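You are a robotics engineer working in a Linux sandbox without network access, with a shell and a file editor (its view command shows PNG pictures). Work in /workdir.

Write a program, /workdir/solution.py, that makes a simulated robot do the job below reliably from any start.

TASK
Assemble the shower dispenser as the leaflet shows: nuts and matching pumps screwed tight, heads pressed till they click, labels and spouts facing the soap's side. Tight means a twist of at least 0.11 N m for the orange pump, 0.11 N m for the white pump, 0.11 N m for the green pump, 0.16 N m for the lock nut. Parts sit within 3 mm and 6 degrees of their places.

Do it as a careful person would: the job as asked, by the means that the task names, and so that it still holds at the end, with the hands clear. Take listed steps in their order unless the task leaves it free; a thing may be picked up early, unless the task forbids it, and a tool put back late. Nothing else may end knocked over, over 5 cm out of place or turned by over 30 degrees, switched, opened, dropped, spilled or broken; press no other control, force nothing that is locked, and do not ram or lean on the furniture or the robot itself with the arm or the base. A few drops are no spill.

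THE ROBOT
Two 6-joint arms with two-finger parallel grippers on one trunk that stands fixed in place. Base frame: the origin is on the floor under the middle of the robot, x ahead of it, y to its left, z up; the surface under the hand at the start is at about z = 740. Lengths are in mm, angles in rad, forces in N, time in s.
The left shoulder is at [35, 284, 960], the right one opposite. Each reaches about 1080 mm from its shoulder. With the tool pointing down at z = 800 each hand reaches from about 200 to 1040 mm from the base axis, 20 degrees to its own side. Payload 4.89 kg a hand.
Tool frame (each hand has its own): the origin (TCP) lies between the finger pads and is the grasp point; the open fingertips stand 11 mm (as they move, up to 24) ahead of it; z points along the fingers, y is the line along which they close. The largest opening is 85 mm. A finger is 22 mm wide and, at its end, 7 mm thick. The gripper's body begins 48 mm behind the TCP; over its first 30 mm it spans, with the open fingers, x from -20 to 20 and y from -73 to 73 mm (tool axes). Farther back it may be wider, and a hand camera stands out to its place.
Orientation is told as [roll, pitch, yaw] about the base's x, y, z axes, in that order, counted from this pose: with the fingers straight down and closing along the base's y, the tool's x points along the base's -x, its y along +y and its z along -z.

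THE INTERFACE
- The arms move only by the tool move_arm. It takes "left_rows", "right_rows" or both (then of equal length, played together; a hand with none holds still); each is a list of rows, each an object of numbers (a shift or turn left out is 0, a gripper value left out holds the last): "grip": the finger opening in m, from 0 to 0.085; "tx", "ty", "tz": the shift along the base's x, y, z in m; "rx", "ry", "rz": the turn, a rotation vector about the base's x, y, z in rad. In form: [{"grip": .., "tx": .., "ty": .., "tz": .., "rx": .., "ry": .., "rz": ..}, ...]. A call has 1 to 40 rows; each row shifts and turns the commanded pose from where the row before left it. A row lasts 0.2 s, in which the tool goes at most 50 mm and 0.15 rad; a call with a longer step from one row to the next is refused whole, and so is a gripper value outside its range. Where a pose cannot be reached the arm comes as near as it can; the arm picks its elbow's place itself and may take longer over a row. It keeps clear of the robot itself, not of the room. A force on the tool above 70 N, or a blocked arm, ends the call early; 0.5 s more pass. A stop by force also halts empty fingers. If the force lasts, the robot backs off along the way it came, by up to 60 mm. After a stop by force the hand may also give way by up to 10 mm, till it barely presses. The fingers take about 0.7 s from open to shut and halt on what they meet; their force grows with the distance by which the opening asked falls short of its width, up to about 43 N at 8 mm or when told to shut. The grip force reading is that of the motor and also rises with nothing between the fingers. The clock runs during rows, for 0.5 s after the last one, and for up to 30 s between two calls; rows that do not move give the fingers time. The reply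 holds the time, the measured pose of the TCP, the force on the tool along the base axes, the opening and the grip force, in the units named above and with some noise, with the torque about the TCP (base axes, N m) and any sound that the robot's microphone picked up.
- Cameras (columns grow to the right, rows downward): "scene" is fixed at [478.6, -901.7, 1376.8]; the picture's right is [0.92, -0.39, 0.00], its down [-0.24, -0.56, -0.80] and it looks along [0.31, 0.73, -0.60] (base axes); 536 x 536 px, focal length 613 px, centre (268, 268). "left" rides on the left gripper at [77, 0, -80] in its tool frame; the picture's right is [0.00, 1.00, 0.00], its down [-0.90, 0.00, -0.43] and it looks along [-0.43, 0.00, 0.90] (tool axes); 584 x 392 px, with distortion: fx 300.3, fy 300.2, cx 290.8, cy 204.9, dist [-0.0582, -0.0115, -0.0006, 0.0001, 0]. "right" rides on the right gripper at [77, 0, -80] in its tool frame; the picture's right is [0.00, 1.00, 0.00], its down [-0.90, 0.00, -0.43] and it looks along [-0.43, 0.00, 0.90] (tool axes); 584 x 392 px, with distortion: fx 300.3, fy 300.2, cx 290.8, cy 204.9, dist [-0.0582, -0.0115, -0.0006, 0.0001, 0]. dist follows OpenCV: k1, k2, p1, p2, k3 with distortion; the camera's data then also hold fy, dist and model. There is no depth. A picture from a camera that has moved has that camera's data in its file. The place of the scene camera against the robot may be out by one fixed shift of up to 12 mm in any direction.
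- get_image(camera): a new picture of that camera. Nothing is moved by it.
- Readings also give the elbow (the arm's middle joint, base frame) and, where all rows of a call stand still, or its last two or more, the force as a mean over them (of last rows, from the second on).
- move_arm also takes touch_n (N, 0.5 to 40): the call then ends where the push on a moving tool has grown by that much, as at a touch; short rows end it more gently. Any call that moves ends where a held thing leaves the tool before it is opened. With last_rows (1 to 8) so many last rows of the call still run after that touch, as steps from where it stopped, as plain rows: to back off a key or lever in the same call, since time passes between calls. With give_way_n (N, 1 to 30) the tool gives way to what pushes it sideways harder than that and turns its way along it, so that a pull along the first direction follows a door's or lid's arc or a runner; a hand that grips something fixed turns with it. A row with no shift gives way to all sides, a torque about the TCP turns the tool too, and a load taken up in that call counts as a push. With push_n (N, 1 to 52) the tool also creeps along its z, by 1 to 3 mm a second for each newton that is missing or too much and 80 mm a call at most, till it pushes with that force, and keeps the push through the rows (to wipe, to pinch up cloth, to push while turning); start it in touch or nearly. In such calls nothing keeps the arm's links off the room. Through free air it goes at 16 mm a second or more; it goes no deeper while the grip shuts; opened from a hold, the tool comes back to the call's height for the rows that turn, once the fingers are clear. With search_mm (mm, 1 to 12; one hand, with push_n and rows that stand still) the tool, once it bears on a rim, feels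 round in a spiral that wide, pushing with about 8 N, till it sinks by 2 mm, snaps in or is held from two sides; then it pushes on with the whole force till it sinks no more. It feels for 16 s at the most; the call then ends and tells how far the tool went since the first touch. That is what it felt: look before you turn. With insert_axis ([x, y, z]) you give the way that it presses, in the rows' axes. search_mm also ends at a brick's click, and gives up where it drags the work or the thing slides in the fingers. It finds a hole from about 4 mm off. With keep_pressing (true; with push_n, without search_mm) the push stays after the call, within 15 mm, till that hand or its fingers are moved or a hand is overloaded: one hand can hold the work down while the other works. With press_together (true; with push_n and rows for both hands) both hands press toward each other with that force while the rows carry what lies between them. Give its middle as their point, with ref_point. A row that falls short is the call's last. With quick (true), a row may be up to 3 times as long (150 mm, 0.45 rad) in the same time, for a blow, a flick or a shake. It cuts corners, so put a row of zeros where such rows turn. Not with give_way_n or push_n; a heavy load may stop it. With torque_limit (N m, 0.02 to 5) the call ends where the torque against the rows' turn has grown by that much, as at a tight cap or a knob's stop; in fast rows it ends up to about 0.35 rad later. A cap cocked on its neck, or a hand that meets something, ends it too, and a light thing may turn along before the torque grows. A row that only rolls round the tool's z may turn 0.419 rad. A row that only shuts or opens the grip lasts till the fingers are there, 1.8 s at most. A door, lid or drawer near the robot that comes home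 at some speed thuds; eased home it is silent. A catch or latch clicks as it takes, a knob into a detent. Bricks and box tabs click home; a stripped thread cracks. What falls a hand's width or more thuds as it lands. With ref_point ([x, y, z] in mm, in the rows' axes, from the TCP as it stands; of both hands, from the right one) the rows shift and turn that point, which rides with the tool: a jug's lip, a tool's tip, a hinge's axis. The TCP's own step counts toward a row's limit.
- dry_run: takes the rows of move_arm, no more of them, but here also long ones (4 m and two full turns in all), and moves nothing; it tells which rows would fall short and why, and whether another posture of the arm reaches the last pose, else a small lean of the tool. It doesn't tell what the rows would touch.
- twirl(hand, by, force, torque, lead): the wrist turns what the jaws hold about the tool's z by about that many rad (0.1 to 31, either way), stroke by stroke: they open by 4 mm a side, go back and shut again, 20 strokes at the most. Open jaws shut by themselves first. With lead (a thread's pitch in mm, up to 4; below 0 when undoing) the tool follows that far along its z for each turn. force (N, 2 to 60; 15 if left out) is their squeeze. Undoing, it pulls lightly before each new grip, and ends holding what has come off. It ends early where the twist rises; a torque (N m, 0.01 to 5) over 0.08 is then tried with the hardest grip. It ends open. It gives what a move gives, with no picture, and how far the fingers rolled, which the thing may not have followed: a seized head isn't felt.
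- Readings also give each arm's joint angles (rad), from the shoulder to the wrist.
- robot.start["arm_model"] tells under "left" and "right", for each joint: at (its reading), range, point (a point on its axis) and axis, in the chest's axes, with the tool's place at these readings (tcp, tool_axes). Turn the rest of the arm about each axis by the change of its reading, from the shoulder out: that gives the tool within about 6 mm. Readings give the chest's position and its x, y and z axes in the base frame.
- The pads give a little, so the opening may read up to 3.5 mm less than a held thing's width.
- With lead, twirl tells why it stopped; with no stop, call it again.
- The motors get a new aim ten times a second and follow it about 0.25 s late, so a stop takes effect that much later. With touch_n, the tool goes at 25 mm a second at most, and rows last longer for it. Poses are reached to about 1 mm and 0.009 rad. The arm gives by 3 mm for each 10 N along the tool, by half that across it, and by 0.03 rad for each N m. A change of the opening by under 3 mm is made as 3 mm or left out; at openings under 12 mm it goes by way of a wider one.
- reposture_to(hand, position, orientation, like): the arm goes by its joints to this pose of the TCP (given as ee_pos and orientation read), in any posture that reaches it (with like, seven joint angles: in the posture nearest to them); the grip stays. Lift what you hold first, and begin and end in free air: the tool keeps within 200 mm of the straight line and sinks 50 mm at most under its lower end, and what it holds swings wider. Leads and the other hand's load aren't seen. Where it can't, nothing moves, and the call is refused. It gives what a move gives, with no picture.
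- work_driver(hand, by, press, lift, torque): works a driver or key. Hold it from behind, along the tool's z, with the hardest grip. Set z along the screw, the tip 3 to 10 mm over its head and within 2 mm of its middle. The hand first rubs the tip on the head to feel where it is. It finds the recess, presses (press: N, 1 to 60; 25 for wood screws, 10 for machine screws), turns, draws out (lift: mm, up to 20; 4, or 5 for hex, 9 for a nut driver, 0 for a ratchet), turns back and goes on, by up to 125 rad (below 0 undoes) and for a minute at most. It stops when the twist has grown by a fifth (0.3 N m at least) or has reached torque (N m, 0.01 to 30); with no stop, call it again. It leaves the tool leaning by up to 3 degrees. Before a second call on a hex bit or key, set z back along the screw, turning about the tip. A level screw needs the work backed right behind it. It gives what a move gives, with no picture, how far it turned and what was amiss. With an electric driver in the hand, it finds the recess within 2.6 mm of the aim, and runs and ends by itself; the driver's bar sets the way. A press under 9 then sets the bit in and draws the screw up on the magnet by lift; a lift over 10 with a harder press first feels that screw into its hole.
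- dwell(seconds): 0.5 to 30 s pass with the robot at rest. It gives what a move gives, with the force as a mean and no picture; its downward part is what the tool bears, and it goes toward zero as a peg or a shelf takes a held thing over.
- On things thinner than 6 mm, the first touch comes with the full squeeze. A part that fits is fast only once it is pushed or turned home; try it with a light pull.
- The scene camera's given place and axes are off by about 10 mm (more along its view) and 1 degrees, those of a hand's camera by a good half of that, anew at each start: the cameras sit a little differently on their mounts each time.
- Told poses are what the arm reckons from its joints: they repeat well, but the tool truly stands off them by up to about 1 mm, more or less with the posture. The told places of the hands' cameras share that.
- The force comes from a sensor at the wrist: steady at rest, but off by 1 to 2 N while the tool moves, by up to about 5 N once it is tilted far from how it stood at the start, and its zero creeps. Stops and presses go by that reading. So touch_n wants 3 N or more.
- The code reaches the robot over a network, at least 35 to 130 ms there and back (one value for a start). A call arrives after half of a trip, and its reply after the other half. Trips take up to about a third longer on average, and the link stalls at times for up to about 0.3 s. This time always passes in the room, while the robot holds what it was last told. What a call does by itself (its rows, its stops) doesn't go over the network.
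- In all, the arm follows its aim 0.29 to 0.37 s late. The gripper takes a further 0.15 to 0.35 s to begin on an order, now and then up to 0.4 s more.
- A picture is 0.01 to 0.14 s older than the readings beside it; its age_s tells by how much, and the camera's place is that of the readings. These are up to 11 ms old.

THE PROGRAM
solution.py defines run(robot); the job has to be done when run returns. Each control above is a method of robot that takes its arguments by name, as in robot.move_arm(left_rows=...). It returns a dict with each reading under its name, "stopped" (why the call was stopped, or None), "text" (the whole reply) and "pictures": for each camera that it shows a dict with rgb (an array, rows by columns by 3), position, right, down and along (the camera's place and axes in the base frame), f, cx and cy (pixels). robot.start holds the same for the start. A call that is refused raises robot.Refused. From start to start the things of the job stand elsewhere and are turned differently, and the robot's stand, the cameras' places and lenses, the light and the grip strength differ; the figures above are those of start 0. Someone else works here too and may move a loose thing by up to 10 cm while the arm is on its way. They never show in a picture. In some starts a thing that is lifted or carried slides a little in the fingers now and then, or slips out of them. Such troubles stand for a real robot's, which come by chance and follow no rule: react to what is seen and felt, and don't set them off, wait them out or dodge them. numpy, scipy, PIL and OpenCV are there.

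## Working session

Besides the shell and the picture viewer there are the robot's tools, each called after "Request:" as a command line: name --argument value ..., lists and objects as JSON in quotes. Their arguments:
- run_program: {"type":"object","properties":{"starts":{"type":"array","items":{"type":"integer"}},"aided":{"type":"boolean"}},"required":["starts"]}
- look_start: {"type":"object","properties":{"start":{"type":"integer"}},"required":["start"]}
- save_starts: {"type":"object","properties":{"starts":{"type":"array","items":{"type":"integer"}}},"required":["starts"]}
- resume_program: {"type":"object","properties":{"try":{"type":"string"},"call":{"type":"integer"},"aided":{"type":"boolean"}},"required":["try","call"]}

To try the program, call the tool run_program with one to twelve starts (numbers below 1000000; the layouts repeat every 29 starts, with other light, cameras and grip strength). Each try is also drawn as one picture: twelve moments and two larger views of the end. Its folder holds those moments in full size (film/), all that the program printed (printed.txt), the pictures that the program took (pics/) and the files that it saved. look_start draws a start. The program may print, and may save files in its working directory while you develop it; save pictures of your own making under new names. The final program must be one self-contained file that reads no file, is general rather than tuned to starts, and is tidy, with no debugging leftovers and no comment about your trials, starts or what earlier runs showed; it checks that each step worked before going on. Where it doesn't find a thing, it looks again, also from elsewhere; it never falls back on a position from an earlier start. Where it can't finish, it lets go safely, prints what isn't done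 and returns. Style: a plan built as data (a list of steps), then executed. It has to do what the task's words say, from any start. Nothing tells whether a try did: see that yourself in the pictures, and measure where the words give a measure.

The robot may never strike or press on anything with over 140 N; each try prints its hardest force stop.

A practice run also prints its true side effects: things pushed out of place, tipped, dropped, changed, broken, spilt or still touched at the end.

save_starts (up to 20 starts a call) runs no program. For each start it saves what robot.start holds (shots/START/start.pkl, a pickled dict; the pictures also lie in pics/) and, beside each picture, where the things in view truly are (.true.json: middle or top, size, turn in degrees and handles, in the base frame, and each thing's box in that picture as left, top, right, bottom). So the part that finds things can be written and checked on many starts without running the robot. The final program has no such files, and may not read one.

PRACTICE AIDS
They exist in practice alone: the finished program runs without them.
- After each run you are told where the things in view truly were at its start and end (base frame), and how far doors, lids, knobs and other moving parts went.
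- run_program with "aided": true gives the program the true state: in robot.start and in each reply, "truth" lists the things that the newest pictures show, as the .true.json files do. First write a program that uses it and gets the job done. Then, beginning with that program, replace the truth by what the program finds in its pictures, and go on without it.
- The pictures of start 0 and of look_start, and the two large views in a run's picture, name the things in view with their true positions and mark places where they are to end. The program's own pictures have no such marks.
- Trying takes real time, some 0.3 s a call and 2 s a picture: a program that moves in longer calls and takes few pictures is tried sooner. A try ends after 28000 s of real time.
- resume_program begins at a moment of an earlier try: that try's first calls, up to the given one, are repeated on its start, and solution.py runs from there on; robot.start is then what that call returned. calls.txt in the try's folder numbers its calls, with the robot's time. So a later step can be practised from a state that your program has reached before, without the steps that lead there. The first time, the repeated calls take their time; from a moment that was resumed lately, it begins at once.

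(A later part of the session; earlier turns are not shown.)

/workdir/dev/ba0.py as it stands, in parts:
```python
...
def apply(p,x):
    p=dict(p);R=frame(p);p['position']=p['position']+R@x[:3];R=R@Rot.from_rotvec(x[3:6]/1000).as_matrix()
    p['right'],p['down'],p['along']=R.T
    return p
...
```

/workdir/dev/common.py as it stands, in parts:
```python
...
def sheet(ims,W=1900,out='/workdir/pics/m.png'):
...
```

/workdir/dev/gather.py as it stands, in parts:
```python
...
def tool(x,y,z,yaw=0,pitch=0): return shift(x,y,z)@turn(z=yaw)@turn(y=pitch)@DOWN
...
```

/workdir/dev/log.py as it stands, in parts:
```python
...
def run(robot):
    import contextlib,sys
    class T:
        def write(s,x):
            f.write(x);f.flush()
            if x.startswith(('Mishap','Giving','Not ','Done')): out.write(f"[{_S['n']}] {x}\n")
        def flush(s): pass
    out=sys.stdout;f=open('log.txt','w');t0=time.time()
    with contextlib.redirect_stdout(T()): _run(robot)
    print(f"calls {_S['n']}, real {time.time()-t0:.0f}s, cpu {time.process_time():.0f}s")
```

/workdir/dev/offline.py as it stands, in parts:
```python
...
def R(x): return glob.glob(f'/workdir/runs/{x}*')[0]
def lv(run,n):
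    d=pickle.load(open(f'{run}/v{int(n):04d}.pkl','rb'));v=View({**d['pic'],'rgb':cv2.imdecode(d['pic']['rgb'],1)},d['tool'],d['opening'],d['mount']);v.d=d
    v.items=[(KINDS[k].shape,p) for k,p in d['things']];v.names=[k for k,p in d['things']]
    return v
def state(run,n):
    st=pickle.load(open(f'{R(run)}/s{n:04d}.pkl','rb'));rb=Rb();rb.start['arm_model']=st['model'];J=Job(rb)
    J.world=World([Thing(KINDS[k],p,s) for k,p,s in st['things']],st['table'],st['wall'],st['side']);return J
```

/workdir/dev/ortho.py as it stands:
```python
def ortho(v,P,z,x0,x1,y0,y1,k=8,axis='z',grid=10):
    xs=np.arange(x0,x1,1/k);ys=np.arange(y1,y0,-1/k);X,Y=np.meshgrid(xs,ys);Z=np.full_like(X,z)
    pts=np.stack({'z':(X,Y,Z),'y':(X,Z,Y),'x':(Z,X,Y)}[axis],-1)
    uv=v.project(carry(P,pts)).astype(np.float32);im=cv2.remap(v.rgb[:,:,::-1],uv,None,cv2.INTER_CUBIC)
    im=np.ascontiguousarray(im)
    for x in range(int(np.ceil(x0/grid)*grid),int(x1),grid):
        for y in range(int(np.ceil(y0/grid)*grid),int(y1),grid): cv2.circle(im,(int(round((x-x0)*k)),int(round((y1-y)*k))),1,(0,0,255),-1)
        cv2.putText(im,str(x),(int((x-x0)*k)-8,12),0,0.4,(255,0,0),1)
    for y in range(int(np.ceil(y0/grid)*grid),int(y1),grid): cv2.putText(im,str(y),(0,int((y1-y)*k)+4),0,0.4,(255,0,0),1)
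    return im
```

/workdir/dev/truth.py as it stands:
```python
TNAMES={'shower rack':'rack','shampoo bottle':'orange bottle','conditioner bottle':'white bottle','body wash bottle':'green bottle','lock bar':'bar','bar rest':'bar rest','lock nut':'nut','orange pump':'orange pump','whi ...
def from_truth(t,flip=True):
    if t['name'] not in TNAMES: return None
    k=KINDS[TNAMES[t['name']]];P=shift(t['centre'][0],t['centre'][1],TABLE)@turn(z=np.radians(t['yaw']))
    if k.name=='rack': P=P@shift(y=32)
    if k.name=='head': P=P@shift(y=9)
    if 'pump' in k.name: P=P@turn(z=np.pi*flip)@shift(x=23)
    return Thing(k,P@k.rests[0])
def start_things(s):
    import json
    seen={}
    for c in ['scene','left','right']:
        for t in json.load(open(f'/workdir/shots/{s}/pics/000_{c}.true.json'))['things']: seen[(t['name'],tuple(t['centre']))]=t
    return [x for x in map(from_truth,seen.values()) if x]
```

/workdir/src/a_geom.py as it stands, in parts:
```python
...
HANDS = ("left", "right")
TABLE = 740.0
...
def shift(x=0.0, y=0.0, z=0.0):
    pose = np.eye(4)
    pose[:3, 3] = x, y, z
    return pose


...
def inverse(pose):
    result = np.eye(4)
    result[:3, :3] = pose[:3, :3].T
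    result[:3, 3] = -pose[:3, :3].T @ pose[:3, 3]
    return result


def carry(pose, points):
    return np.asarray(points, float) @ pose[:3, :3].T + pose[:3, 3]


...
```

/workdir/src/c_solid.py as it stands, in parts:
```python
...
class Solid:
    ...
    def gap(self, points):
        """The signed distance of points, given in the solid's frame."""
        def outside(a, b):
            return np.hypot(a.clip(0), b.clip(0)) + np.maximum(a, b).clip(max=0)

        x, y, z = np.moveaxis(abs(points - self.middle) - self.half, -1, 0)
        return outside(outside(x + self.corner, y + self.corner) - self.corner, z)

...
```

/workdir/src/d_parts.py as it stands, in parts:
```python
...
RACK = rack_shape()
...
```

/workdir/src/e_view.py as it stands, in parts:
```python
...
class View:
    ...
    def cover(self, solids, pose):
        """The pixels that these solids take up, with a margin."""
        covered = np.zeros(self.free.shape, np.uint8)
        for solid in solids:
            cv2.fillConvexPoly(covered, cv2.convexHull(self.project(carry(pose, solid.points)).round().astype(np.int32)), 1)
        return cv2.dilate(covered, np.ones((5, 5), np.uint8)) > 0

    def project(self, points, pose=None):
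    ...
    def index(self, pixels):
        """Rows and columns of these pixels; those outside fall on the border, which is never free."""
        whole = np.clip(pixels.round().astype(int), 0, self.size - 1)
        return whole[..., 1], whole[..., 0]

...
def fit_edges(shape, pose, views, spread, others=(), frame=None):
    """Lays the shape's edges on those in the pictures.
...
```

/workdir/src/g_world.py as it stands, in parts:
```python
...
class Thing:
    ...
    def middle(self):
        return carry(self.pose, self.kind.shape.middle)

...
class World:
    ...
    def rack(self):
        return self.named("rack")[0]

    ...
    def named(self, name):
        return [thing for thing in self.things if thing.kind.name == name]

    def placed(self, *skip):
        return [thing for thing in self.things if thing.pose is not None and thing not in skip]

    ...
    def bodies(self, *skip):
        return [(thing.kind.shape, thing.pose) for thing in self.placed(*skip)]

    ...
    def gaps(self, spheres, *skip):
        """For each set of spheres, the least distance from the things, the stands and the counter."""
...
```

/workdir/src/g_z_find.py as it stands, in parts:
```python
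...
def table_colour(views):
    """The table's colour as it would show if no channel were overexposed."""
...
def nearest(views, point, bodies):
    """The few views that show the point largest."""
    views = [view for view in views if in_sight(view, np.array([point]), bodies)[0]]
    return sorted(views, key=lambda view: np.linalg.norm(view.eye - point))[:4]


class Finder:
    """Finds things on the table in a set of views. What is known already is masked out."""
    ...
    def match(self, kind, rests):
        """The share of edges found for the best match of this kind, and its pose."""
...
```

Request:
run_program --starts '[300,301,302,303,304,305,306,307,308,309,310,311]' --aided true

```text
start 300: the program ran to its end; ended at 288 s after 130 calls; force stops 0; side effects: none; picture: runs/029_start300/film.png
truly, at the start (base frame, mm): shower rack middle [763.0, -15.0, 803.0], turned -90.0 degrees; shampoo bottle middle [902.0, -198.0, 803.0], turned 88.0 degrees; conditioner bottle middle [903.0, -298.0, 803.0], turned -7.0 degrees; body wash bottle middle [824.0, -227.0, 803.0], turned 158.0 degrees; lock bar middle [650.0, 219.0, 754.0], turned -87.0 degrees; teal soap dish middle [911.0, 244.0, 748.0], turned -62.0 degrees; pink soap middle [815.0, 198.0, 751.0], turned -78.0 degrees; orange pump middle [589.0, -165.0, 754.0], turned 147.0 degrees; pump head middle [809.0, 306.0, 750.0], turned -42.0 degrees; white pump middle [641.0, 6.0, 754.0], turned 7.0 degrees; pump head middle [892.0, -28.0, 750.0], turned -111.0 degrees; green pump middle [770.0, -457.0, 754.0], turned -75.0 degrees; pump head middle [927.0, 32.0, 750.0], turned -50.0 degrees; lock nut middle [944.0, -102.0, 747.0], turned 119.0 degrees; lock nut middle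 [647.0, -72.0, 747.0], turned -102.0 degrees; pump holder middle [668.0, -285.0, 777.0], turned -82.0 degrees
truly, at the end (base frame, mm): shower rack middle [763.0, -15.0, 803.0], turned -90.0 degrees; shampoo bottle middle [953.0, -73.0, 766.0], turned 79.0 degrees; conditioner bottle middle [903.0, -298.0, 803.0], turned -7.0 degrees; body wash bottle middle [824.0, -227.0, 803.0], turned 158.0 degrees; lock bar middle [650.0, 219.0, 754.0], turned -87.0 degrees; teal soap dish middle [911.0, 244.0, 748.0], turned -62.0 degrees; pink soap middle [815.0, 198.0, 751.0], turned -78.0 degrees; orange pump middle [589.0, -165.0, 754.0], turned 147.0 degrees; pump head middle [809.0, 306.0, 750.0], turned -42.0 degrees; white pump middle [641.0, 6.0, 754.0], turned 7.0 degrees; pump head middle [890.0, 20.0, 750.0], turned -49.0 degrees; green pump middle [770.0, -457.0, 754.0], turned -75.0 degrees; pump head middle [930.0, 36.0, 750.0], turned -53.0 degrees; lock nut middle [945.0, -118.0, 747.0], turned 113.0 degrees; lock nut middle [647.0, -72.0, 747.0], turned -102.0 degrees; leaflet middle [1084.0, 155.0, 873.0], turned -90.0 degrees
[78] Done: dropped
[79] Mishap: the held thing left the tool

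start 301: the program ran to its end; ended at 328 s after 151 calls; force stops 0; side effects: none; picture: runs/029_start301/film.png
truly, at the start (base frame, mm): shower rack middle [767.0, -64.0, 803.0], turned -91.0 degrees; shampoo bottle middle [908.0, -178.0, 803.0], turned 135.0 degrees; conditioner bottle middle [732.0, -507.0, 803.0], turned -22.0 degrees; body wash bottle middle [854.0, -489.0, 803.0], turned -113.0 degrees; lock bar middle [659.0, 151.0, 754.0], turned -88.0 degrees; teal soap dish middle [888.0, 254.0, 748.0], turned 31.0 degrees; pink soap middle [836.0, 159.0, 751.0], turned 9.0 degrees; orange pump middle [633.0, -306.0, 755.0], turned -155.0 degrees; pump head middle [921.0, 96.0, 750.0], turned 73.0 degrees; white pump middle [900.0, -323.0, 754.0], turned 175.0 degrees; pump head middle [915.0, -43.0, 750.0], turned -31.0 degrees; green pump middle [648.0, -384.0, 754.0], turned -155.0 degrees; pump head middle [745.0, 253.0, 750.0], turned -53.0 degrees; lock nut middle [733.0, 154.0, 747.0], turned 175.0 degrees; lock nut middle [652.0, -505.0, 747.0], turned 150.0 degrees; bar rest middle [659.0, 151.0, 746.0], turned -88.0 degrees
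truly, at the end (base frame, mm): shower rack middle [767.0, -64.0, 803.0], turned -91.0 degrees; shampoo bottle middle [801.0, 8.0, 809.0], turned -91.0 degrees; conditioner bottle middle [799.0, -64.0, 809.0], turned -91.0 degrees; body wash bottle middle [951.0, -523.0, 764.0], turned -104.0 degrees; lock bar middle [659.0, 151.0, 754.0], turned -88.0 degrees; teal soap dish middle [888.0, 254.0, 748.0], turned 31.0 degrees; pink soap middle [836.0, 159.0, 751.0], turned 9.0 degrees; orange pump middle [633.0, -306.0, 755.0], turned -155.0 degrees; pump head middle [921.0, 96.0, 750.0], turned 73.0 degrees; white pump middle [900.0, -323.0, 754.0], turned 175.0 degrees; pump head middle [915.0, -43.0, 750.0], turned -31.0 degrees; green pump middle [648.0, -384.0, 754.0], turned -155.0 degrees; pump head middle [745.0, 253.0, 750.0], turned -53.0 degrees; lock nut middle [733.0, 154.0, 747.0], turned 175.0 degrees; lock nut middle [652.0, -505.0, 747.0], turned 150.0 degrees; leaflet middle [1091.0, 101.0, 873.0], turned -89.0 degrees
[99] Done: dropped
[100] Mishap: the held thing left the tool

start 302: the program ran to its end; ended at 332 s after 153 calls; force stops 0; side effects: none; picture: runs/029_start302/film.png
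truly, at the start (base frame, mm): shower rack middle [770.0, -102.0, 803.0], turned -92.0 degrees; shampoo bottle middle [794.0, -335.0, 803.0], turned -49.0 degrees; conditioner bottle middle [690.0, -548.0, 803.0], turned 36.0 degrees; body wash bottle middle [826.0, -423.0, 803.0], turned 68.0 degrees; lock bar middle [652.0, 120.0, 754.0], turned -92.0 degrees; teal soap dish middle [884.0, 233.0, 748.0], turned -3.0 degrees; pink soap middle [785.0, 134.0, 751.0], turned -123.0 degrees; orange pump middle [874.0, -150.0, 754.0], turned 52.0 degrees; pump head middle [901.0, 141.0, 750.0], turned 91.0 degrees; white pump middle [889.0, -505.0, 754.0], turned -7.0 degrees; pump head middle [850.0, 155.0, 750.0], turned 174.0 degrees; green pump middle [659.0, -95.0, 754.0], turned -53.0 degrees; pump head middle [898.0, 54.0, 750.0], turned 29.0 degrees; lock nut middle [880.0, -274.0, 747.0], turned -156.0 degrees; lock nut middle [918.0, -456.0, 747.0], turned 123.0 degrees; pump holder middle [695.0, -395.0, 777.0], turned -90.0 degrees
truly, at the end (base frame, mm): shower rack middle [770.0, -102.0, 803.0], turned -92.0 degrees; shampoo bottle middle [804.0, -31.0, 809.0], turned -92.0 degrees; conditioner bottle middle [802.0, -104.0, 809.0], turned -92.0 degrees; body wash bottle middle [903.0, -369.0, 764.0], turned -163.0 degrees; lock bar middle [652.0, 120.0, 754.0], turned -92.0 degrees; teal soap dish middle [884.0, 233.0, 748.0], turned -3.0 degrees; pink soap middle [785.0, 134.0, 751.0], turned -123.0 degrees; orange pump middle [874.0, -150.0, 754.0], turned 52.0 degrees; pump head middle [901.0, 141.0, 750.0], turned 91.0 degrees; white pump middle [889.0, -505.0, 754.0], turned -7.0 degrees; pump head middle [850.0, 155.0, 750.0], turned 174.0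 degrees; green pump middle [659.0, -95.0, 754.0], turned -53.0 degrees; pump head middle [898.0, 54.0, 750.0], turned 29.0 degrees; lock nut middle [880.0, -274.0, 747.0], turned -156.0 degrees; lock nut middle [918.0, -456.0, 747.0], turned 123.0 degrees; leaflet middle [1052.0, 50.0, 873.0], turned -91.0 degrees
[101] Done: dropped
[102] Mishap: the held thing left the tool

start 303: the program ran to its end; ended at 245 s after 113 calls; force stops 0; side effects: none; picture: runs/029_start303/film.png
truly, at the start (base frame, mm): shower rack middle [764.0, -69.0, 803.0], turned -90.0 degrees; shampoo bottle middle [785.0, -294.0, 803.0], turned -97.0 degrees; conditioner bottle middle [839.0, -523.0, 803.0], turned -74.0 degrees; body wash bottle middle [629.0, -169.0, 803.0], turned -20.0 degrees; lock bar middle [670.0, 157.0, 754.0], turned -90.0 degrees; teal soap dish middle [928.0, -29.0, 748.0], turned -48.0 degrees; pink soap middle [835.0, 248.0, 751.0], turned 50.0 degrees; orange pump middle [617.0, -336.0, 754.0], turned -129.0 degrees; pump head middle [897.0, 89.0, 750.0], turned -9.0 degrees; white pump middle [857.0, -327.0, 754.0], turned -175.0 degrees; pump head middle [852.0, 111.0, 750.0], turned -174.0 degrees; green pump middle [768.0, -426.0, 754.0], turned -69.0 degrees; pump head middle [740.0, 129.0, 750.0], turned -157.0 degrees; lock nut middle [920.0, -235.0, 747.0], turned 65.0 degrees; lock nut middle [627.0, -31.0, 747.0], turned 161.0 degrees; pump holder middle [692.0, -323.0, 777.0], turned -83.0 degrees
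truly, at the end (base frame, mm): shower rack middle [764.0, -69.0, 803.0], turned -90.0 degrees; shampoo bottle middle [784.0, -289.0, 803.0], turned -72.0 degrees; conditioner bottle middle [839.0, -523.0, 803.0], turned -74.0 degrees; body wash bottle middle [629.0, -169.0, 803.0], turned -20.0 degrees; lock bar middle [670.0, 157.0, 754.0], turned -90.0 degrees; teal soap dish middle [928.0, -29.0, 748.0], turned -48.0 degrees; pink soap middle [835.0, 248.0, 751.0], turned 50.0 degrees; orange pump middle [617.0, -336.0, 754.0], turned -129.0 degrees; pump head middle [897.0, 89.0, 750.0], turned -9.0 degrees; white pump middle [857.0, -327.0, 754.0], turned -175.0 degrees; pump head middle [852.0, 111.0, 750.0], turned -174.0 degrees; green pump middle [768.0, -426.0, 754.0], turned -69.0 degrees; pump head middle [740.0, 129.0, 750.0], turned -157.0 degrees; lock nut middle [627.0, -31.0, 747.0], turned 161.0 degrees; leaflet middle [1125.0, 110.0, 873.0], turned -90.0 degrees; bar rest middle [670.0, 157.0, 746.0], turned -90.0 degrees
[61] Done: dropped
[62] Mishap: the held thing left the tool

start 304: the program ran to its end; ended at 287 s after 131 calls; force stops 0; side effects: none; picture: runs/029_start304/film.png
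truly, at the start (base frame, mm): shower rack middle [763.0, -165.0, 803.0], turned -90.0 degrees; shampoo bottle middle [896.0, -481.0, 803.0], turned -151.0 degrees; conditioner bottle middle [731.0, -634.0, 803.0], turned 74.0 degrees; body wash bottle middle [857.0, -389.0, 803.0], turned 79.0 degrees; lock bar middle [653.0, 75.0, 754.0], turned -90.0 degrees; teal soap dish middle [914.0, 86.0, 748.0], turned 15.0 degrees; pink soap middle [804.0, 67.0, 751.0], turned -105.0 degrees; orange pump middle [776.0, -454.0, 754.0], turned -115.0 degrees; pump head middle [927.0, -19.0, 750.0], turned 34.0 degrees; white pump middle [629.0, -567.0, 762.0], turned -68.0 degrees; pump head middle [904.0, -84.0, 750.0], turned 105.0 degrees; green pump middle [622.0, -197.0, 754.0], turned 112.0 degrees; pump head middle [751.0, 180.0, 750.0], turned 50.0 degrees; lock nut middle [779.0, -361.0, 747.0], turned -53.0 degrees; lock nut middle [848.0, -566.0, 747.0], turned -121.0 degrees; bar rest middle [653.0, 75.0, 746.0], turned -90.0 degrees
truly, at the end (base frame, mm): shower rack middle [763.0, -165.0, 803.0], turned -90.0 degrees; shampoo bottle middle [794.0, -92.0, 809.0], turned -90.0 degrees; conditioner bottle middle [711.0, -133.0, 779.0], turned -120.0 degrees; body wash bottle middle [857.0, -389.0, 803.0], turned 79.0 degrees; lock bar middle [653.0, 75.0, 754.0], turned -90.0 degrees; teal soap dish middle [914.0, 86.0, 748.0], turned 15.0 degrees; pink soap middle [804.0, 67.0, 751.0], turned -105.0 degrees; orange pump middle [776.0, -454.0, 754.0], turned -115.0 degrees; pump head middle [927.0, -19.0, 750.0], turned 34.0 degrees; white pump middle [629.0, -567.0, 762.0], turned -68.0 degrees; pump head middle [904.0, -84.0, 750.0], turned 105.0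 degrees; green pump middle [622.0, -197.0, 754.0], turned 112.0 degrees; pump head middle [751.0, 180.0, 750.0], turned 50.0 degrees; lock nut middle [779.0, -361.0, 747.0], turned -53.0 degrees; lock nut middle [848.0, -566.0, 747.0], turned -121.0 degrees; pump holder middle [680.0, -489.0, 777.0], turned -94.0 degrees
[79] Done: dropped
[80] Mishap: the held thing left the tool

start 305: the program ran to its end; ended at 285 s after 121 calls; force stops 0; side effects: none; picture: runs/029_start305/film.png
truly, at the start (base frame, mm): shower rack middle [763.0, -165.0, 803.0], turned -90.0 degrees; shampoo bottle middle [641.0, -232.0, 803.0], turned 15.0 degrees; conditioner bottle middle [930.0, -524.0, 803.0], turned 26.0 degrees; body wash bottle middle [829.0, -387.0, 803.0], turned 89.0 degrees; lock bar middle [664.0, 57.0, 754.0], turned -89.0 degrees; teal soap dish middle [791.0, 49.0, 748.0], turned -80.0 degrees; pink soap middle [919.0, -210.0, 751.0], turned -10.0 degrees; orange pump middle [890.0, -294.0, 754.0], turned 0.0 degrees; pump head middle [913.0, 9.0, 750.0], turned 142.0 degrees; white pump middle [889.0, -398.0, 754.0], turned 108.0 degrees; pump head middle [905.0, -100.0, 750.0], turned 104.0 degrees; green pump middle [721.0, -419.0, 754.0], turned -99.0 degrees; pump head middle [827.0, 174.0, 750.0], turned 75.0 degrees; lock nut middle [650.0, -160.0, 747.0], turned 53.0 degrees; lock nut middle [624.0, -114.0, 747.0], turned 95.0 degrees; pump holder middle [682.0, -493.0, 777.0], turned -76.0 degrees
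truly, at the end (base frame, mm): shower rack middle [763.0, -165.0, 803.0], turned -90.0 degrees; shampoo bottle middle [795.0, -92.0, 809.0], turned -90.0 degrees; conditioner bottle middle [930.0, -524.0, 803.0], turned 26.0 degrees; body wash bottle middle [829.0, -387.0, 803.0], turned 89.0 degrees; lock bar middle [664.0, 57.0, 754.0], turned -89.0 degrees; teal soap dish middle [791.0, 49.0, 748.0], turned -80.0 degrees; pink soap middle [919.0, -210.0, 751.0], turned -10.0 degrees; orange pump middle [890.0, -294.0, 754.0], turned 0.0 degrees; pump head middle [913.0, 9.0, 750.0], turned 142.0 degrees; white pump middle [889.0, -398.0, 754.0], turned 108.0 degrees; pump head middle [905.0, -100.0, 750.0], turned 104.0 degrees; green pump middle [721.0, -419.0, 754.0], turned -99.0 degrees; pump head middle [827.0, 174.0, 750.0], turned 75.0 degrees; lock nut middle [650.0, -160.0, 747.0], turned 53.0 degrees; lock nut middle [624.0, -114.0, 747.0], turned 95.0 degrees; pump holder middle [682.0, -493.0, 777.0], turned -76.0 degrees
[68] Done: dropped
[69] Mishap: the held thing left the tool

start 306: the program ran to its end; ended at 369 s after 169 calls; force stops 0; side effects: none; picture: runs/029_start306/film.png
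truly, at the start (base frame, mm): shower rack middle [777.0, -68.0, 803.0], turned -87.0 degrees; shampoo bottle middle [930.0, 7.0, 803.0], turned -37.0 degrees; conditioner bottle middle [836.0, -498.0, 803.0], turned 172.0 degrees; body wash bottle middle [889.0, -336.0, 803.0], turned -148.0 degrees; lock bar middle [659.0, 173.0, 754.0], turned -93.0 degrees; teal soap dish middle [798.0, 202.0, 748.0], turned 88.0 degrees; pink soap middle [938.0, 118.0, 751.0], turned -95.0 degrees; orange pump middle [669.0, -465.0, 754.0], turned 32.0 degrees; pump head middle [949.0, 254.0, 750.0], turned 150.0 degrees; white pump middle [796.0, -430.0, 754.0], turned 147.0 degrees; pump head middle [887.0, 291.0, 750.0], turned -177.0 degrees; green pump middle [625.0, -278.0, 754.0], turned -23.0 degrees; pump head middle [766.0, 290.0, 750.0], turned -40.0 degrees; lock nut middle [676.0, -499.0, 747.0], turned 153.0 degrees; lock nut middle [948.0, -206.0, 747.0], turned 74.0 degrees; bar rest middle [659.0, 173.0, 746.0], turned -93.0 degrees
truly, at the end (base frame, mm): shower rack middle [777.0, -68.0, 803.0], turned -87.0 degrees; shampoo bottle middle [805.0, 5.0, 809.0], turned -89.0 degrees; conditioner bottle middle [810.0, -66.0, 809.0], turned -87.0 degrees; body wash bottle middle [814.0, -138.0, 809.0], turned -87.0 degrees; lock bar middle [920.0, 22.0, 742.0], turned -70.0 degrees; teal soap dish middle [798.0, 202.0, 748.0], turned 88.0 degrees; pink soap middle [940.0, 119.0, 751.0], turned -93.0 degrees; orange pump middle [669.0, -465.0, 754.0], turned 32.0 degrees; pump head middle [949.0, 254.0, 750.0], turned 150.0 degrees; white pump middle [796.0, -430.0, 754.0], turned 147.0 degrees; pump head middle [887.0, 291.0, 750.0], turned -177.0 degrees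; green pump middle [625.0, -278.0, 754.0], turned -23.0 degrees; pump head middle [766.0, 290.0, 750.0], turned -40.0 degrees; lock nut middle [676.0, -499.0, 747.0], turned 153.0 degrees; lock nut middle [948.0, -206.0, 747.0], turned 74.0 degrees; leaflet middle [1095.0, 89.0, 873.0], turned -93.0 degrees
[117] Done: dropped
[118] Mishap: the held thing left the tool

start 307: the program ran to its end; ended at 303 s after 132 calls; force stops 0; side effects: none; picture: runs/029_start307/film.png
truly, at the start (base frame, mm): shower rack middle [785.0, 49.0, 803.0], turned 91.0 degrees; shampoo bottle middle [908.0, -94.0, 803.0], turned -163.0 degrees; conditioner bottle middle [790.0, -178.0, 803.0], turned -39.0 degrees; body wash bottle middle [909.0, -180.0, 803.0], turned -109.0 degrees; lock bar middle [660.0, 282.0, 754.0], turned -89.0 degrees; teal soap dish middle [825.0, 335.0, 748.0], turned 27.0 degrees; pink soap middle [920.0, 80.0, 751.0], turned 89.0 degrees; orange pump middle [630.0, -55.0, 754.0], turned 32.0 degrees; pump head middle [926.0, 198.0, 750.0], turned -170.0 degrees; white pump middle [819.0, -367.0, 754.0], turned 100.0 degrees; pump head middle [787.0, 240.0, 750.0], turned 56.0 degrees; green pump middle [883.0, -303.0, 754.0], turned 133.0 degrees; pump head middle [649.0, 79.0, 750.0], turned 70.0 degrees; lock nut middle [642.0, 2.0, 747.0], turned 16.0 degrees; lock nut middle [610.0, -173.0, 747.0], turned -139.0 degrees; bar rest middle [660.0, 282.0, 746.0], turned -89.0 degrees
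truly, at the end (base frame, mm): shower rack middle [785.0, 49.0, 803.0], turned 91.0 degrees; shampoo bottle middle [754.0, -24.0, 809.0], turned 90.0 degrees; conditioner bottle middle [752.0, 68.0, 786.0], turned -90.0 degrees; body wash bottle middle [909.0, -180.0, 803.0], turned -109.0 degrees; lock bar middle [660.0, 282.0, 754.0], turned -89.0 degrees; teal soap dish middle [825.0, 335.0, 748.0], turned 27.0 degrees; pink soap middle [920.0, 80.0, 751.0], turned 89.0 degrees; orange pump middle [630.0, -55.0, 754.0], turned 32.0 degrees; pump head middle [926.0, 198.0, 750.0], turned -170.0 degrees; white pump middle [819.0, -367.0, 754.0], turned 100.0 degrees; pump head middle [787.0, 240.0, 750.0], turned 56.0 degrees; green pump middle [883.0, -303.0, 754.0], turned 133.0 degrees; pump head middle [649.0, 79.0, 750.0], turned 70.0 degrees; lock nut middle [642.0, 2.0, 747.0], turned 16.0 degrees; lock nut middle [610.0, -173.0, 747.0], turned -139.0 degrees; leaflet middle [1079.0, 199.0, 873.0], turned -86.0 degrees
[80] Done: dropped
[81] Mishap: the held thing left the tool

start 308: the program ran to its end; ended at 337 s after 151 calls; force stops 0; side effects: none; picture: runs/029_start308/film.png
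truly, at the start (base frame, mm): shower rack middle [763.0, -65.0, 803.0], turned -90.0 degrees; shampoo bottle middle [783.0, -499.0, 803.0], turned -93.0 degrees; conditioner bottle middle [678.0, -526.0, 803.0], turned -13.0 degrees; body wash bottle middle [902.0, -410.0, 803.0], turned 112.0 degrees; lock bar middle [649.0, 163.0, 754.0], turned -92.0 degrees; teal soap dish middle [910.0, 195.0, 748.0], turned 170.0 degrees; pink soap middle [782.0, 221.0, 751.0], turned 127.0 degrees; orange pump middle [803.0, -326.0, 754.0], turned -114.0 degrees; pump head middle [899.0, -107.0, 750.0], turned -156.0 degrees; white pump middle [819.0, -279.0, 752.0], turned 27.0 degrees; pump head middle [732.0, 128.0, 750.0], turned -84.0 degrees; green pump middle [643.0, -118.0, 754.0], turned -5.0 degrees; pump head middle [637.0, -40.0, 750.0], turned 80.0 degrees; lock nut middle [630.0, -336.0, 747.0], turned 82.0 degrees; lock nut middle [789.0, -386.0, 747.0], turned 58.0 degrees; bar rest middle [649.0, 163.0, 746.0], turned -92.0 degrees
truly, at the end (base frame, mm): shower rack middle [763.0, -65.0, 803.0], turned -90.0 degrees; shampoo bottle middle [795.0, 7.0, 809.0], turned -90.0 degrees; conditioner bottle middle [795.0, -66.0, 809.0], turned -90.0 degrees; body wash bottle middle [794.0, -138.0, 809.0], turned -90.0 degrees; lock bar middle [649.0, 163.0, 754.0], turned -92.0 degrees; teal soap dish middle [910.0, 195.0, 748.0], turned 170.0 degrees; pink soap middle [782.0, 221.0, 751.0], turned 127.0 degrees; orange pump middle [803.0, -326.0, 754.0], turned -114.0 degrees; pump head middle [899.0, -107.0, 750.0], turned -156.0 degrees; white pump middle [819.0, -279.0, 752.0], turned 27.0 degrees; pump head middle [732.0, 128.0, 750.0], turned -84.0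 degrees; green pump middle [643.0, -118.0, 754.0], turned -5.0 degrees; pump head middle [637.0, -40.0, 750.0], turned 80.0 degrees; lock nut middle [630.0, -336.0, 747.0], turned 82.0 degrees; lock nut middle [789.0, -386.0, 747.0], turned 58.0 degrees; leaflet middle [1099.0, 104.0, 873.0], turned -92.0 degrees
[99] Done: dropped
[100] Mishap: the held thing left the tool

start 309: the program ran to its end; ended at 417 s after 190 calls; force stops 0; side effects: none; picture: runs/029_start309/film.png
truly, at the start (base frame, mm): shower rack middle [769.0, -145.0, 803.0], turned -91.0 degrees; shampoo bottle middle [913.0, -165.0, 803.0], turned 10.0 degrees; conditioner bottle middle [746.0, -638.0, 803.0], turned 85.0 degrees; body wash bottle middle [928.0, -275.0, 803.0], turned -61.0 degrees; lock bar middle [670.0, 57.0, 754.0], turned -90.0 degrees; teal soap dish middle [796.0, 146.0, 748.0], turned 1.0 degrees; pink soap middle [748.0, 59.0, 751.0], turned 82.0 degrees; orange pump middle [617.0, -522.0, 754.0], turned 71.0 degrees; pump head middle [632.0, -222.0, 750.0], turned 68.0 degrees; white pump middle [661.0, -280.0, 754.0], turned 51.0 degrees; pump head middle [615.0, -47.0, 750.0], turned -10.0 degrees; green pump middle [857.0, -412.0, 754.0], turned -64.0 degrees; pump head middle [877.0, 36.0, 750.0], turned 50.0 degrees; lock nut middle [842.0, -519.0, 747.0], turned -165.0 degrees; lock nut middle [779.0, -501.0, 747.0], turned 0.0 degrees; pump holder middle [699.0, -424.0, 777.0], turned -91.0 degrees
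truly, at the end (base frame, mm): shower rack middle [769.0, -145.0, 803.0], turned -91.0 degrees; shampoo bottle middle [802.0, -73.0, 809.0], turned -90.0 degrees; conditioner bottle middle [801.0, -145.0, 809.0], turned -90.0 degrees; body wash bottle middle [800.0, -217.0, 809.0], turned -90.0 degrees; lock bar middle [801.0, -145.0, 849.0], turned -91.0 degrees; teal soap dish middle [796.0, 146.0, 748.0], turned 1.0 degrees; pink soap middle [748.0, 59.0, 751.0], turned 82.0 degrees; orange pump middle [617.0, -522.0, 754.0], turned 71.0 degrees; pump head middle [632.0, -222.0, 750.0], turned 68.0 degrees; white pump middle [661.0, -280.0, 754.0], turned 51.0 degrees; pump head middle [615.0, -47.0, 750.0], turned -10.0 degrees; green pump middle [857.0, -412.0, 754.0], turned -64.0 degrees; pump head middle [877.0, 36.0, 750.0], turned 50.0 degrees; lock nut middle [842.0, -519.0, 747.0], turned 179.0 degrees; lock nut middle [779.0, -501.0, 747.0], turned 0.0 degrees
[138] Done: dropped
[139] Mishap: the held thing left the tool

start 310: the program ran to its end; ended at 360 s after 169 calls; force stops 0; side effects: none; picture: runs/029_start310/film.png
truly, at the start (base frame, mm): shower rack middle [773.0, -94.0, 803.0], turned -88.0 degrees; shampoo bottle middle [747.0, -545.0, 803.0], turned 95.0 degrees; conditioner bottle middle [929.0, -177.0, 803.0], turned -137.0 degrees; body wash bottle middle [913.0, -304.0, 803.0], turned -104.0 degrees; lock bar middle [647.0, 123.0, 754.0], turned -88.0 degrees; teal soap dish middle [913.0, 67.0, 748.0], turned -14.0 degrees; pink soap middle [900.0, 212.0, 751.0], turned 13.0 degrees; orange pump middle [629.0, -410.0, 754.0], turned 72.0 degrees; pump head middle [732.0, 148.0, 750.0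], turned 175.0 degrees; white pump middle [734.0, -329.0, 754.0], turned 178.0 degrees; pump head middle [925.0, 144.0, 750.0], turned 139.0 degrees; green pump middle [642.0, -178.0, 754.0], turned -55.0 degrees; pump head middle [931.0, -53.0, 750.0], turned -145.0 degrees; lock nut middle [839.0, -389.0, 747.0], turned 164.0 degrees; lock nut middle [778.0, -388.0, 747.0], turned -148.0 degrees; bar rest middle [647.0, 123.0, 746.0], turned -88.0 degrees
truly, at the end (base frame, mm): shower rack middle [773.0, -94.0, 803.0], turned -88.0 degrees; shampoo bottle middle [804.0, -21.0, 809.0], turned -88.0 degrees; conditioner bottle middle [804.0, -92.0, 809.0], turned -89.0 degrees; body wash bottle middle [915.0, -306.0, 803.0], turned -104.0 degrees; lock bar middle [647.0, 123.0, 754.0], turned -88.0 degrees; teal soap dish middle [913.0, 67.0, 748.0], turned -14.0 degrees; pink soap middle [900.0, 212.0, 751.0], turned 13.0 degrees; orange pump middle [629.0, -410.0, 754.0], turned 72.0 degrees; pump head middle [732.0, 148.0, 750.0], turned 175.0 degrees; white pump middle [734.0, -329.0, 754.0], turned 178.0 degrees; pump head middle [925.0, 144.0, 750.0], turned 139.0 degrees; green pump middle [642.0, -178.0, 754.0], turned -55.0 degrees; pump head middle [931.0, -53.0, 750.0], turned -145.0 degrees; lock nut middle [839.0, -389.0, 747.0], turned 164.0 degrees; lock nut middle [778.0, -388.0, 747.0], turned -148.0 degrees; leaflet middle [1085.0, 61.0, 873.0], turned -92.0 degrees
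[117] Done: dropped
[118] Mishap: the held thing left the tool

start 311: the program ran to its end; ended at 334 s after 155 calls; force stops 0; side effects: none; picture: runs/029_start311/film.png
truly, at the start (base frame, mm): shower rack middle [763.0, 35.0, 803.0], turned -90.0 degrees; shampoo bottle middle [641.0, -421.0, 803.0], turned -77.0 degrees; conditioner bottle middle [871.0, -374.0, 803.0], turned 80.0 degrees; body wash bottle middle [893.0, -243.0, 803.0], turned -99.0 degrees; lock bar middle [650.0, 270.0, 754.0], turned -86.0 degrees; teal soap dish middle [827.0, 358.0, 748.0], turned 26.0 degrees; pink soap middle [913.0, 72.0, 751.0], turned -155.0 degrees; orange pump middle [906.0, -89.0, 754.0], turned -135.0 degrees; pump head middle [948.0, -7.0, 750.0], turned 101.0 degrees; white pump middle [647.0, -290.0, 762.0], turned 120.0 degrees; pump head middle [879.0, 203.0, 750.0], turned 164.0 degrees; green pump middle [636.0, -172.0, 754.0], turned 53.0 degrees; pump head middle [802.0, 235.0, 750.0], turned 14.0 degrees; lock nut middle [618.0, -118.0, 747.0], turned 129.0 degrees; lock nut middle [778.0, -207.0, 747.0], turned -128.0 degrees; bar rest middle [650.0, 270.0, 746.0], turned -86.0 degrees
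truly, at the end (base frame, mm): shower rack middle [763.0, 35.0, 803.0], turned -90.0 degrees; shampoo bottle middle [795.0, 108.0, 809.0], turned -90.0 degrees; conditioner bottle middle [796.0, 35.0, 809.0], turned -90.0 degrees; body wash bottle middle [795.0, -37.0, 809.0], turned -90.0 degrees; lock bar middle [650.0, 270.0, 754.0], turned -86.0 degrees; teal soap dish middle [827.0, 358.0, 748.0], turned 26.0 degrees; pink soap middle [913.0, 72.0, 751.0], turned -155.0 degrees; orange pump middle [906.0, -89.0, 754.0], turned -135.0 degrees; pump head middle [948.0, -7.0, 750.0], turned 101.0 degrees; white pump middle [647.0, -290.0, 762.0], turned 120.0 degrees; pump head middle [879.0, 203.0, 750.0], turned 164.0 degrees; green pump middle [636.0, -172.0, 754.0], turned 53.0 degrees; pump head middle [802.0, 235.0, 750.0], turned 14.0 degrees; lock nut middle [618.0, -118.0, 747.0], turned 129.0 degrees; lock nut middle [778.0, -207.0, 747.0], turned -128.0 degrees; leaflet middle [1100.0, 206.0, 873.0], turned -94.0 degrees
[103] Done: dropped
[104] Mishap: the held thing left the tool
```

```bash
cd /workdir; export OMP_NUM_THREADS=1 OPENBLAS_NUM_THREADS=1
cat > dev/fall.py <<'E'
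exec(open('/workdir/dev/offline.py').read())
CASES={'029_start300':('orange bottle',(953,-73,766)),'029_start301':('green bottle',(951,-523,764)),'029_start302':('green bottle',(903,-369,764)),
'029_start303':('orange bottle',(784,-289,803)),'029_start304':('white bottle',(711,-133,779)),'029_start305':('orange bottle',(795,-92,809)),
'029_start306':('bar',(920,22,742)),'029_start307':('white bottle',(752,68,786)),'029_start308':('green bottle',(794,-138,809)),'029_start309':('bar',(801,-145,849)),
'029_start310':('green bottle',(915,-306,803)),'029_start311':('green bottle',(795,-37,809)),
'027_start175':('white bottle',(794,-114,809)),'027_start183':('bar',(749,39,755)),'027_start189':('orange bottle',(731,-169,809)),'027_start196':('bar',(752,129,764))}
def case(name):
    """job with the world as known after the drop, and the tour's views"""
    run=R(name);log=open(run+'/log.txt').read().splitlines()
    import re
    k=next(i for i,l in enumerate(log) if 'left the tool' in l)
    n0=int(next(re.match(r'\[(\d+)',l)[1] for l in log[k::-1] if l.startswith('[')))
    ns=sorted(int(f[-8:-4]) for f in glob.glob(run+'/v*.pkl'))
    last=lv(run,max(n for n in ns if n<=n0))
    V=[v for v in (lv(run,n) for n in [n for n in ns if n>n0][:30]) if v.opening>80 and v.tool[2,3]>990][:24]
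    sn=max(s for s in (int(f[-8:-4]) for f in glob.glob(run+'/s*.pkl')) if s<=n0)
    J=state(name,sn);W=J.world;kind=CASES[name][0]
    known=list(V[0].d['things'])
    for t in W.things:
        m=[i for i,(k,p) in enumerate(known) if k==t.kind.name and (k!=kind)]
        if t.kind.name==kind: t.pose=t.seat=None
        else: t.pose=known.pop(m[0])[1]
    for h in HANDS:
        own=[v for v in V if v.d['hand']==h];w=table_colour(own)
        for v in own: v.wood=w
    return J,V,W.named(kind)[0]
if __name__=='__main__':
    ims=[]
    for name in sys.argv[1:]:
        J,V,t=case(name);c=np.array(CASES[name][1],float);print(name,len(V))
        for v in nearest(V,c,[])[:3]:
            p=v.project(c);im=cv2.getRectSubPix(v.rgb,(300,220),tuple(map(float,p)))[::-1,::-1,::-1]
            ims.append(cv2.resize(im,None,fx=1.05,fy=1.05))
    sheet(ims)
E
python dev/fall.py 029_start300 029_start304 029_start307 027_start183 027_start196 029_start301 029_start306 027_start175
```

```text
029_start300 24
029_start304 24
029_start307 24
027_start183 24
027_start196 24
029_start301 24
029_start306 24
027_start175 24
```

View /workdir/pics/m.png

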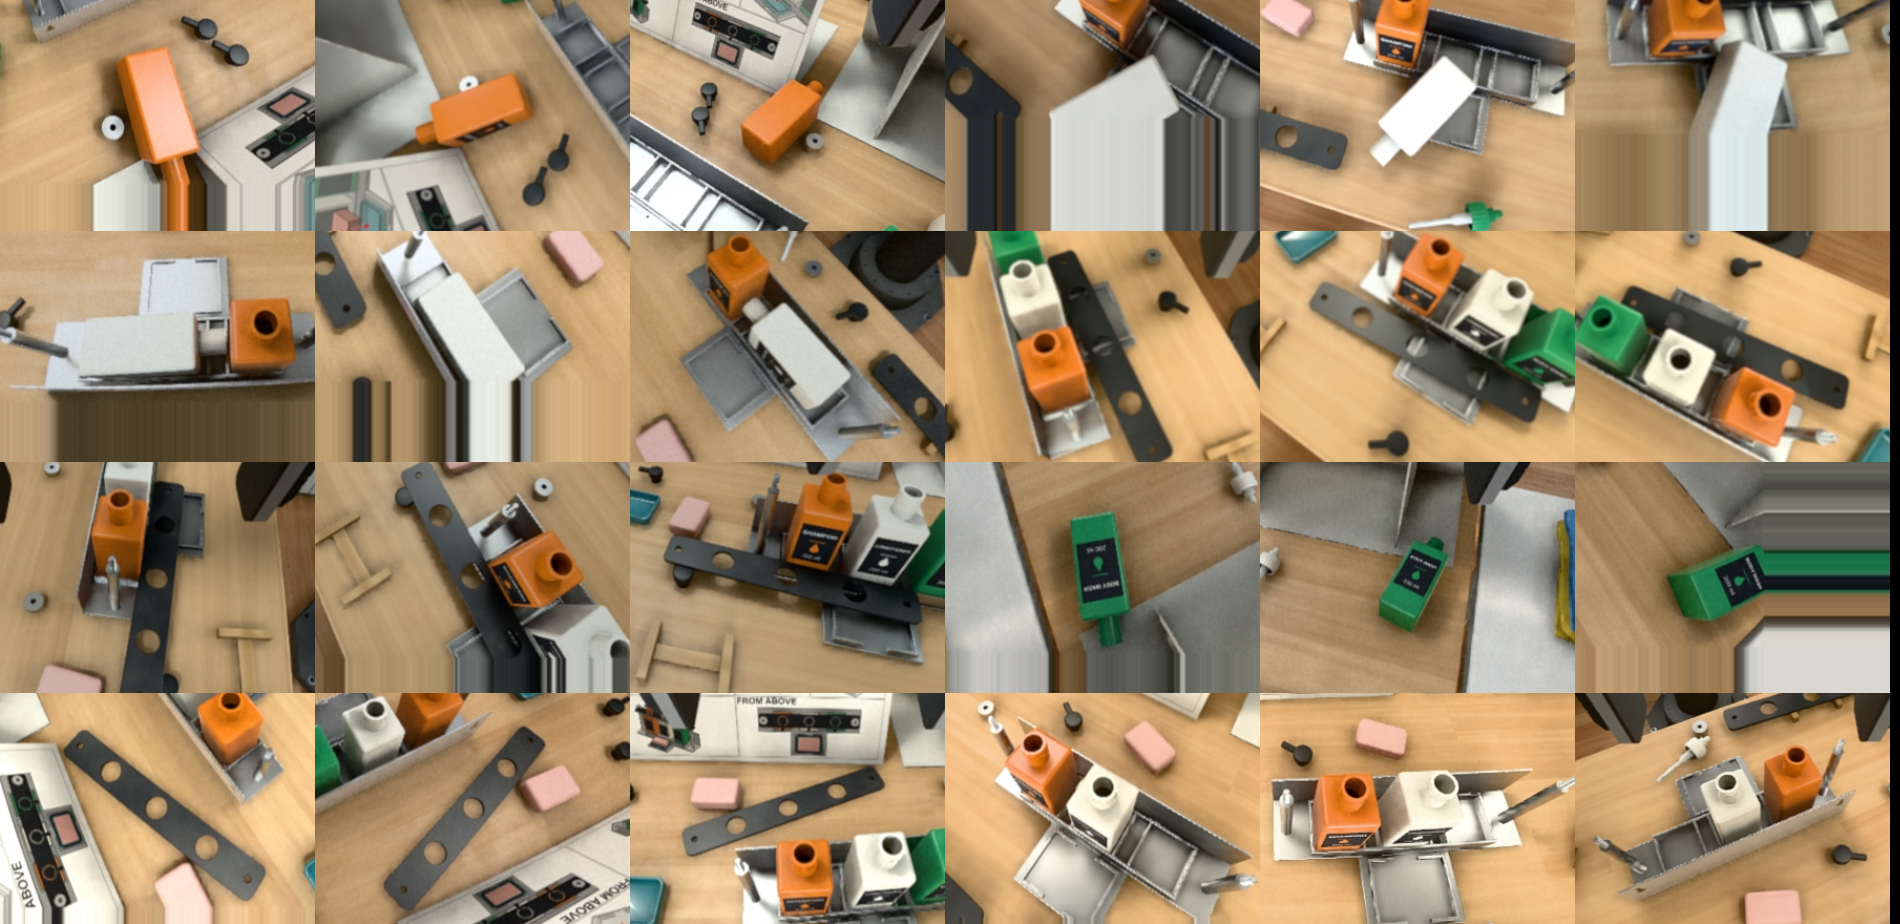

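```bash
cd /workdir; export OMP_NUM_THREADS=1 OPENBLAS_NUM_THREADS=1
cat > dev/x16.py <<'E'
exec(open('/workdir/dev/fall.py').read().replace("__name__=='__main__'","False"))
def volume(self,kind):
    colours={c for solid in kind.shape.solids for c in (solid.colour or '').split()}
    heights=np.arange(0,160,CELL3)
    x,y,z=np.meshgrid(*(np.arange(lo,hi,CELL3) for lo,hi in self.area),TABLE+heights,indexing='ij')
    points=np.stack([x,y,z],-1).astype(np.float32)
    total,count=np.zeros(x.shape,np.float32),np.zeros(x.shape,np.float32)
    for view,maps,unexplained in zip(self.views,self.maps,self.unexplained):
        match=np.max([maps[c] for c in colours],0)*unexplained
        weight=unexplained.copy()
        for c in colours-{'white','steel','black'}:
            own=view.free&(maps[c]>128)
            for t in self.world.placed():
                if any(c in (s.colour or '') for s in t.kind.shape.solids): own&=~view.cover(t.kind.shape.solids,t.pose)
            match=np.where(own,maps[c],match);weight|=own
            flat=view.cover([s for s in RACK.solids if s.middle[2]+s.half[2]<25],self.world.rack.pose)
            tall=np.any([view.cover([s for s in t.kind.shape.solids if s.middle[2]+s.half[2]>=25 or t is not self.world.rack],t.pose) for t in self.world.placed()],0)
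            weight|=flat&~tall&view.free
        at=view.index(view.project(points,view.pose.astype(np.float32)))
        w=weight[at]*(300/np.linalg.norm(points-view.eye.astype(np.float32),axis=-1))**2
        total+=w*match[at]/255;count+=w
    return points,(total+0.1)/(count+0.3)
CELL3=3.0
def tumbles(self,kind,number):
    points,votes=volume(self,kind)
    rng=np.random.default_rng(0);shape=kind.shape
    solid=self.world.gaps(np.pad(points.reshape(-1,1,3),((0,0),(0,0),(0,1)))).reshape(votes.shape)<-2
    inner=np.pad(np.where(solid,-0.5,votes),1,constant_values=-0.5);outer=np.pad(votes,1);outer[:,:,0]=outer[:,:,1]
    cloud=rng.uniform(shape.low-10,shape.high+10,(4000,3));gap=np.min([s.gap(cloud) for s in shape.solids],0)
    inside,around=cloud[gap<0][:150]-shape.middle,cloud[(gap>3)&(gap<10)][:150]-shape.middle
    def mean(vol,local,places,turns):
        cells=((local@turns.as_matrix().transpose(0,2,1)+places[:,None]-points[0,0,0])/CELL3).round().astype(int)+1
        return vol[tuple(np.moveaxis(cells.clip(0,np.array(vol.shape)-1),-1,0))].mean(1)
    def score(p,t): return mean(inner,inside,p,t)-0.6*mean(outer,around,p,t)
    odds=votes.ravel()**6*~solid.ravel();N=20000
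    places=points.reshape(-1,3)[rng.choice(len(odds),N,p=odds/odds.sum())].astype(float);turns=Rotation.random(N,0)
    best=score(places,turns);k=np.argsort(-best)[:400];places,turns,best=places[k],turns[k],best[k]
    radii=np.linalg.norm(np.cross(inside[:,None],np.eye(3)),axis=-1).max(0)
    for size in np.geomspace(25,1,300):
        d=rng.normal(size=(len(best),6))*size*(rng.random((len(best),6))<0.4)
        p,t=places+turns.apply(d[:,:3]),turns*Rotation.from_rotvec(d[:,3:]/radii)
        s=score(p,t);b=s>best;places[b],best[b]=p[b],s[b];turns=Rotation.from_quat(np.where(b[:,None],t.as_quat(),turns.as_quat()))
    found=[]
    for i in np.argsort(-best):
        pose=shift(*places[i]);pose[:3,:3]=turns[i].as_matrix();pose=pose@shift(*-shape.middle)
        if all(np.min([s.gap(carry(inverse(o)@pose,shape.points)) for s in shape.solids],0).max()>4 for _,o in found): found.append((best[i],pose))
        if len(found)==number: break
    return found
def fit6(kind,pose,views,reach,others):
    shape=kind.shape;radii=np.linalg.norm(np.cross((shape.points-shape.middle)[:,None],np.eye(3)),axis=-1).max(0)
    return fit_edges(shape,pose,views,np.r_[[reach]*3,reach/radii*(1,1,kind.turns<6)],others,pose@shift(*shape.middle))
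if __name__=='__main__':
  ims=[]
  for name in sys.argv[1:] or CASES:
    t0=time.time();J,V,t=case(name);c=np.array(CASES[name][1],float);W=J.world
    F=Finder(V,W,[(x-220,x+220) for x in c[:2]+(40,-30)]);res=[]
    for score,pose in tumbles(F,t.kind,8):
        m=carry(pose,t.kind.shape.middle);vs=nearest(V,m,[])
        p,s=fit6(t.kind,pose,vs,4,W.bodies());p,s=fit6(t.kind,p,vs,2,W.bodies());res.append((s+score/2,score,s,np.linalg.norm(m-c),p))
    b=max(res,key=lambda r:r[0]);p=b[-1]
    print(name[-3:],t.kind.name,f'{time.time()-t0:.0f}s','err',(carry(p,t.kind.shape.middle)-c).round(),'axis',p[:3,2],' '.join(f'{r[1]:.2f}/{r[2]:.2f}/{r[3]:.0f}' for r in res),flush=True)
E
(python dev/x16.py 029_start30{0,1,2,3,4,5,6,7} > /tmp/a.txt 2>&1 &  python dev/x16.py 029_start30{8,9} 029_start31{0,1} 027_start1{75,83,89,96} > /tmp/b.txt 2>&1; wait); cat /tmp/a.txt /tmp/b.txt
```

```text
300 orange bottle 8s err [-29.   6.  12.] axis [-0.98  0.2  -0.04] 0.56/0.35/31 0.56/0.33/32 0.56/0.31/34 0.56/0.43/32 0.56/0.30/32 0.56/0.43/31 0.56/0.29/32 0.56/0.42/34
301 green bottle 7s err [-25.   6.  -0.] axis [-0.97  0.24 -0.  ] 0.63/0.70/30 0.62/0.69/32 0.62/0.70/27 0.62/0.69/32 0.62/0.53/22 0.62/0.70/31 0.62/0.69/30 0.62/0.69/29
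302 green bottle 8s err [1. 1. 0.] axis [ 0.96  0.29 -0.01] 0.67/0.92/15 0.67/0.93/12 0.67/0.92/7 0.67/0.92/12 0.67/0.92/15 0.67/0.92/10 0.67/0.92/10 0.67/0.93/12
303 orange bottle 8s err [-0.  0. -0.] axis [ 0. -0.  1.] 0.62/0.88/10 0.62/0.88/5 0.62/0.87/8 0.62/0.88/10 0.61/0.88/9 0.61/0.87/6 0.61/0.88/8 0.61/0.88/9
304 white bottle 7s err [ 0. -1.  0.] axis [-0.86  0.5  -0.13] 0.62/0.55/17 0.62/0.76/16 0.62/0.70/14 0.61/0.74/15 0.61/0.75/12 0.61/0.55/13 0.61/0.82/15 0.61/0.74/13
305 orange bottle 8s err [11. -4. -4.] axis [ 0.32  0.04 -0.95] 0.59/0.51/14 0.59/0.56/15 0.59/0.46/16 0.59/0.53/16 0.59/0.54/16 0.59/0.55/15 0.59/0.59/15 0.59/0.52/18
306 bar 8s err [ 0. -0.  1.] axis [-0.02 -0.01 -1.  ] 0.53/0.96/10 0.53/0.87/9 0.53/0.96/11 0.52/0.96/10 0.52/0.96/11 0.52/0.94/15 0.51/0.99/14 0.51/0.99/15
307 white bottle 8s err [239.  32.  95.] axis [-0.06  1.   -0.03] 0.60/0.47/250 0.60/0.52/252 0.60/0.47/249 0.59/0.51/253 0.59/0.49/253 0.59/0.52/253 0.59/0.52/251 0.59/0.50/251
308 green bottle 8s err [11. -0. -5.] axis [ 0.31 -0.02 -0.95] 0.61/0.57/12 0.61/0.59/14 0.61/0.52/14 0.61/0.57/14 0.60/0.56/13 0.60/0.65/14 0.60/0.49/19 0.60/0.46/15
Traceback (most recent call last):
  File "/workdir/dev/x16.py", line 55, in <module>
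    t0=time.time();J,V,t=case(name);c=np.array(CASES[name][1],float);W=J.world
                         ~~~~^^^^^^
  File "<string>", line 22, in case
IndexError: list index out of range
```

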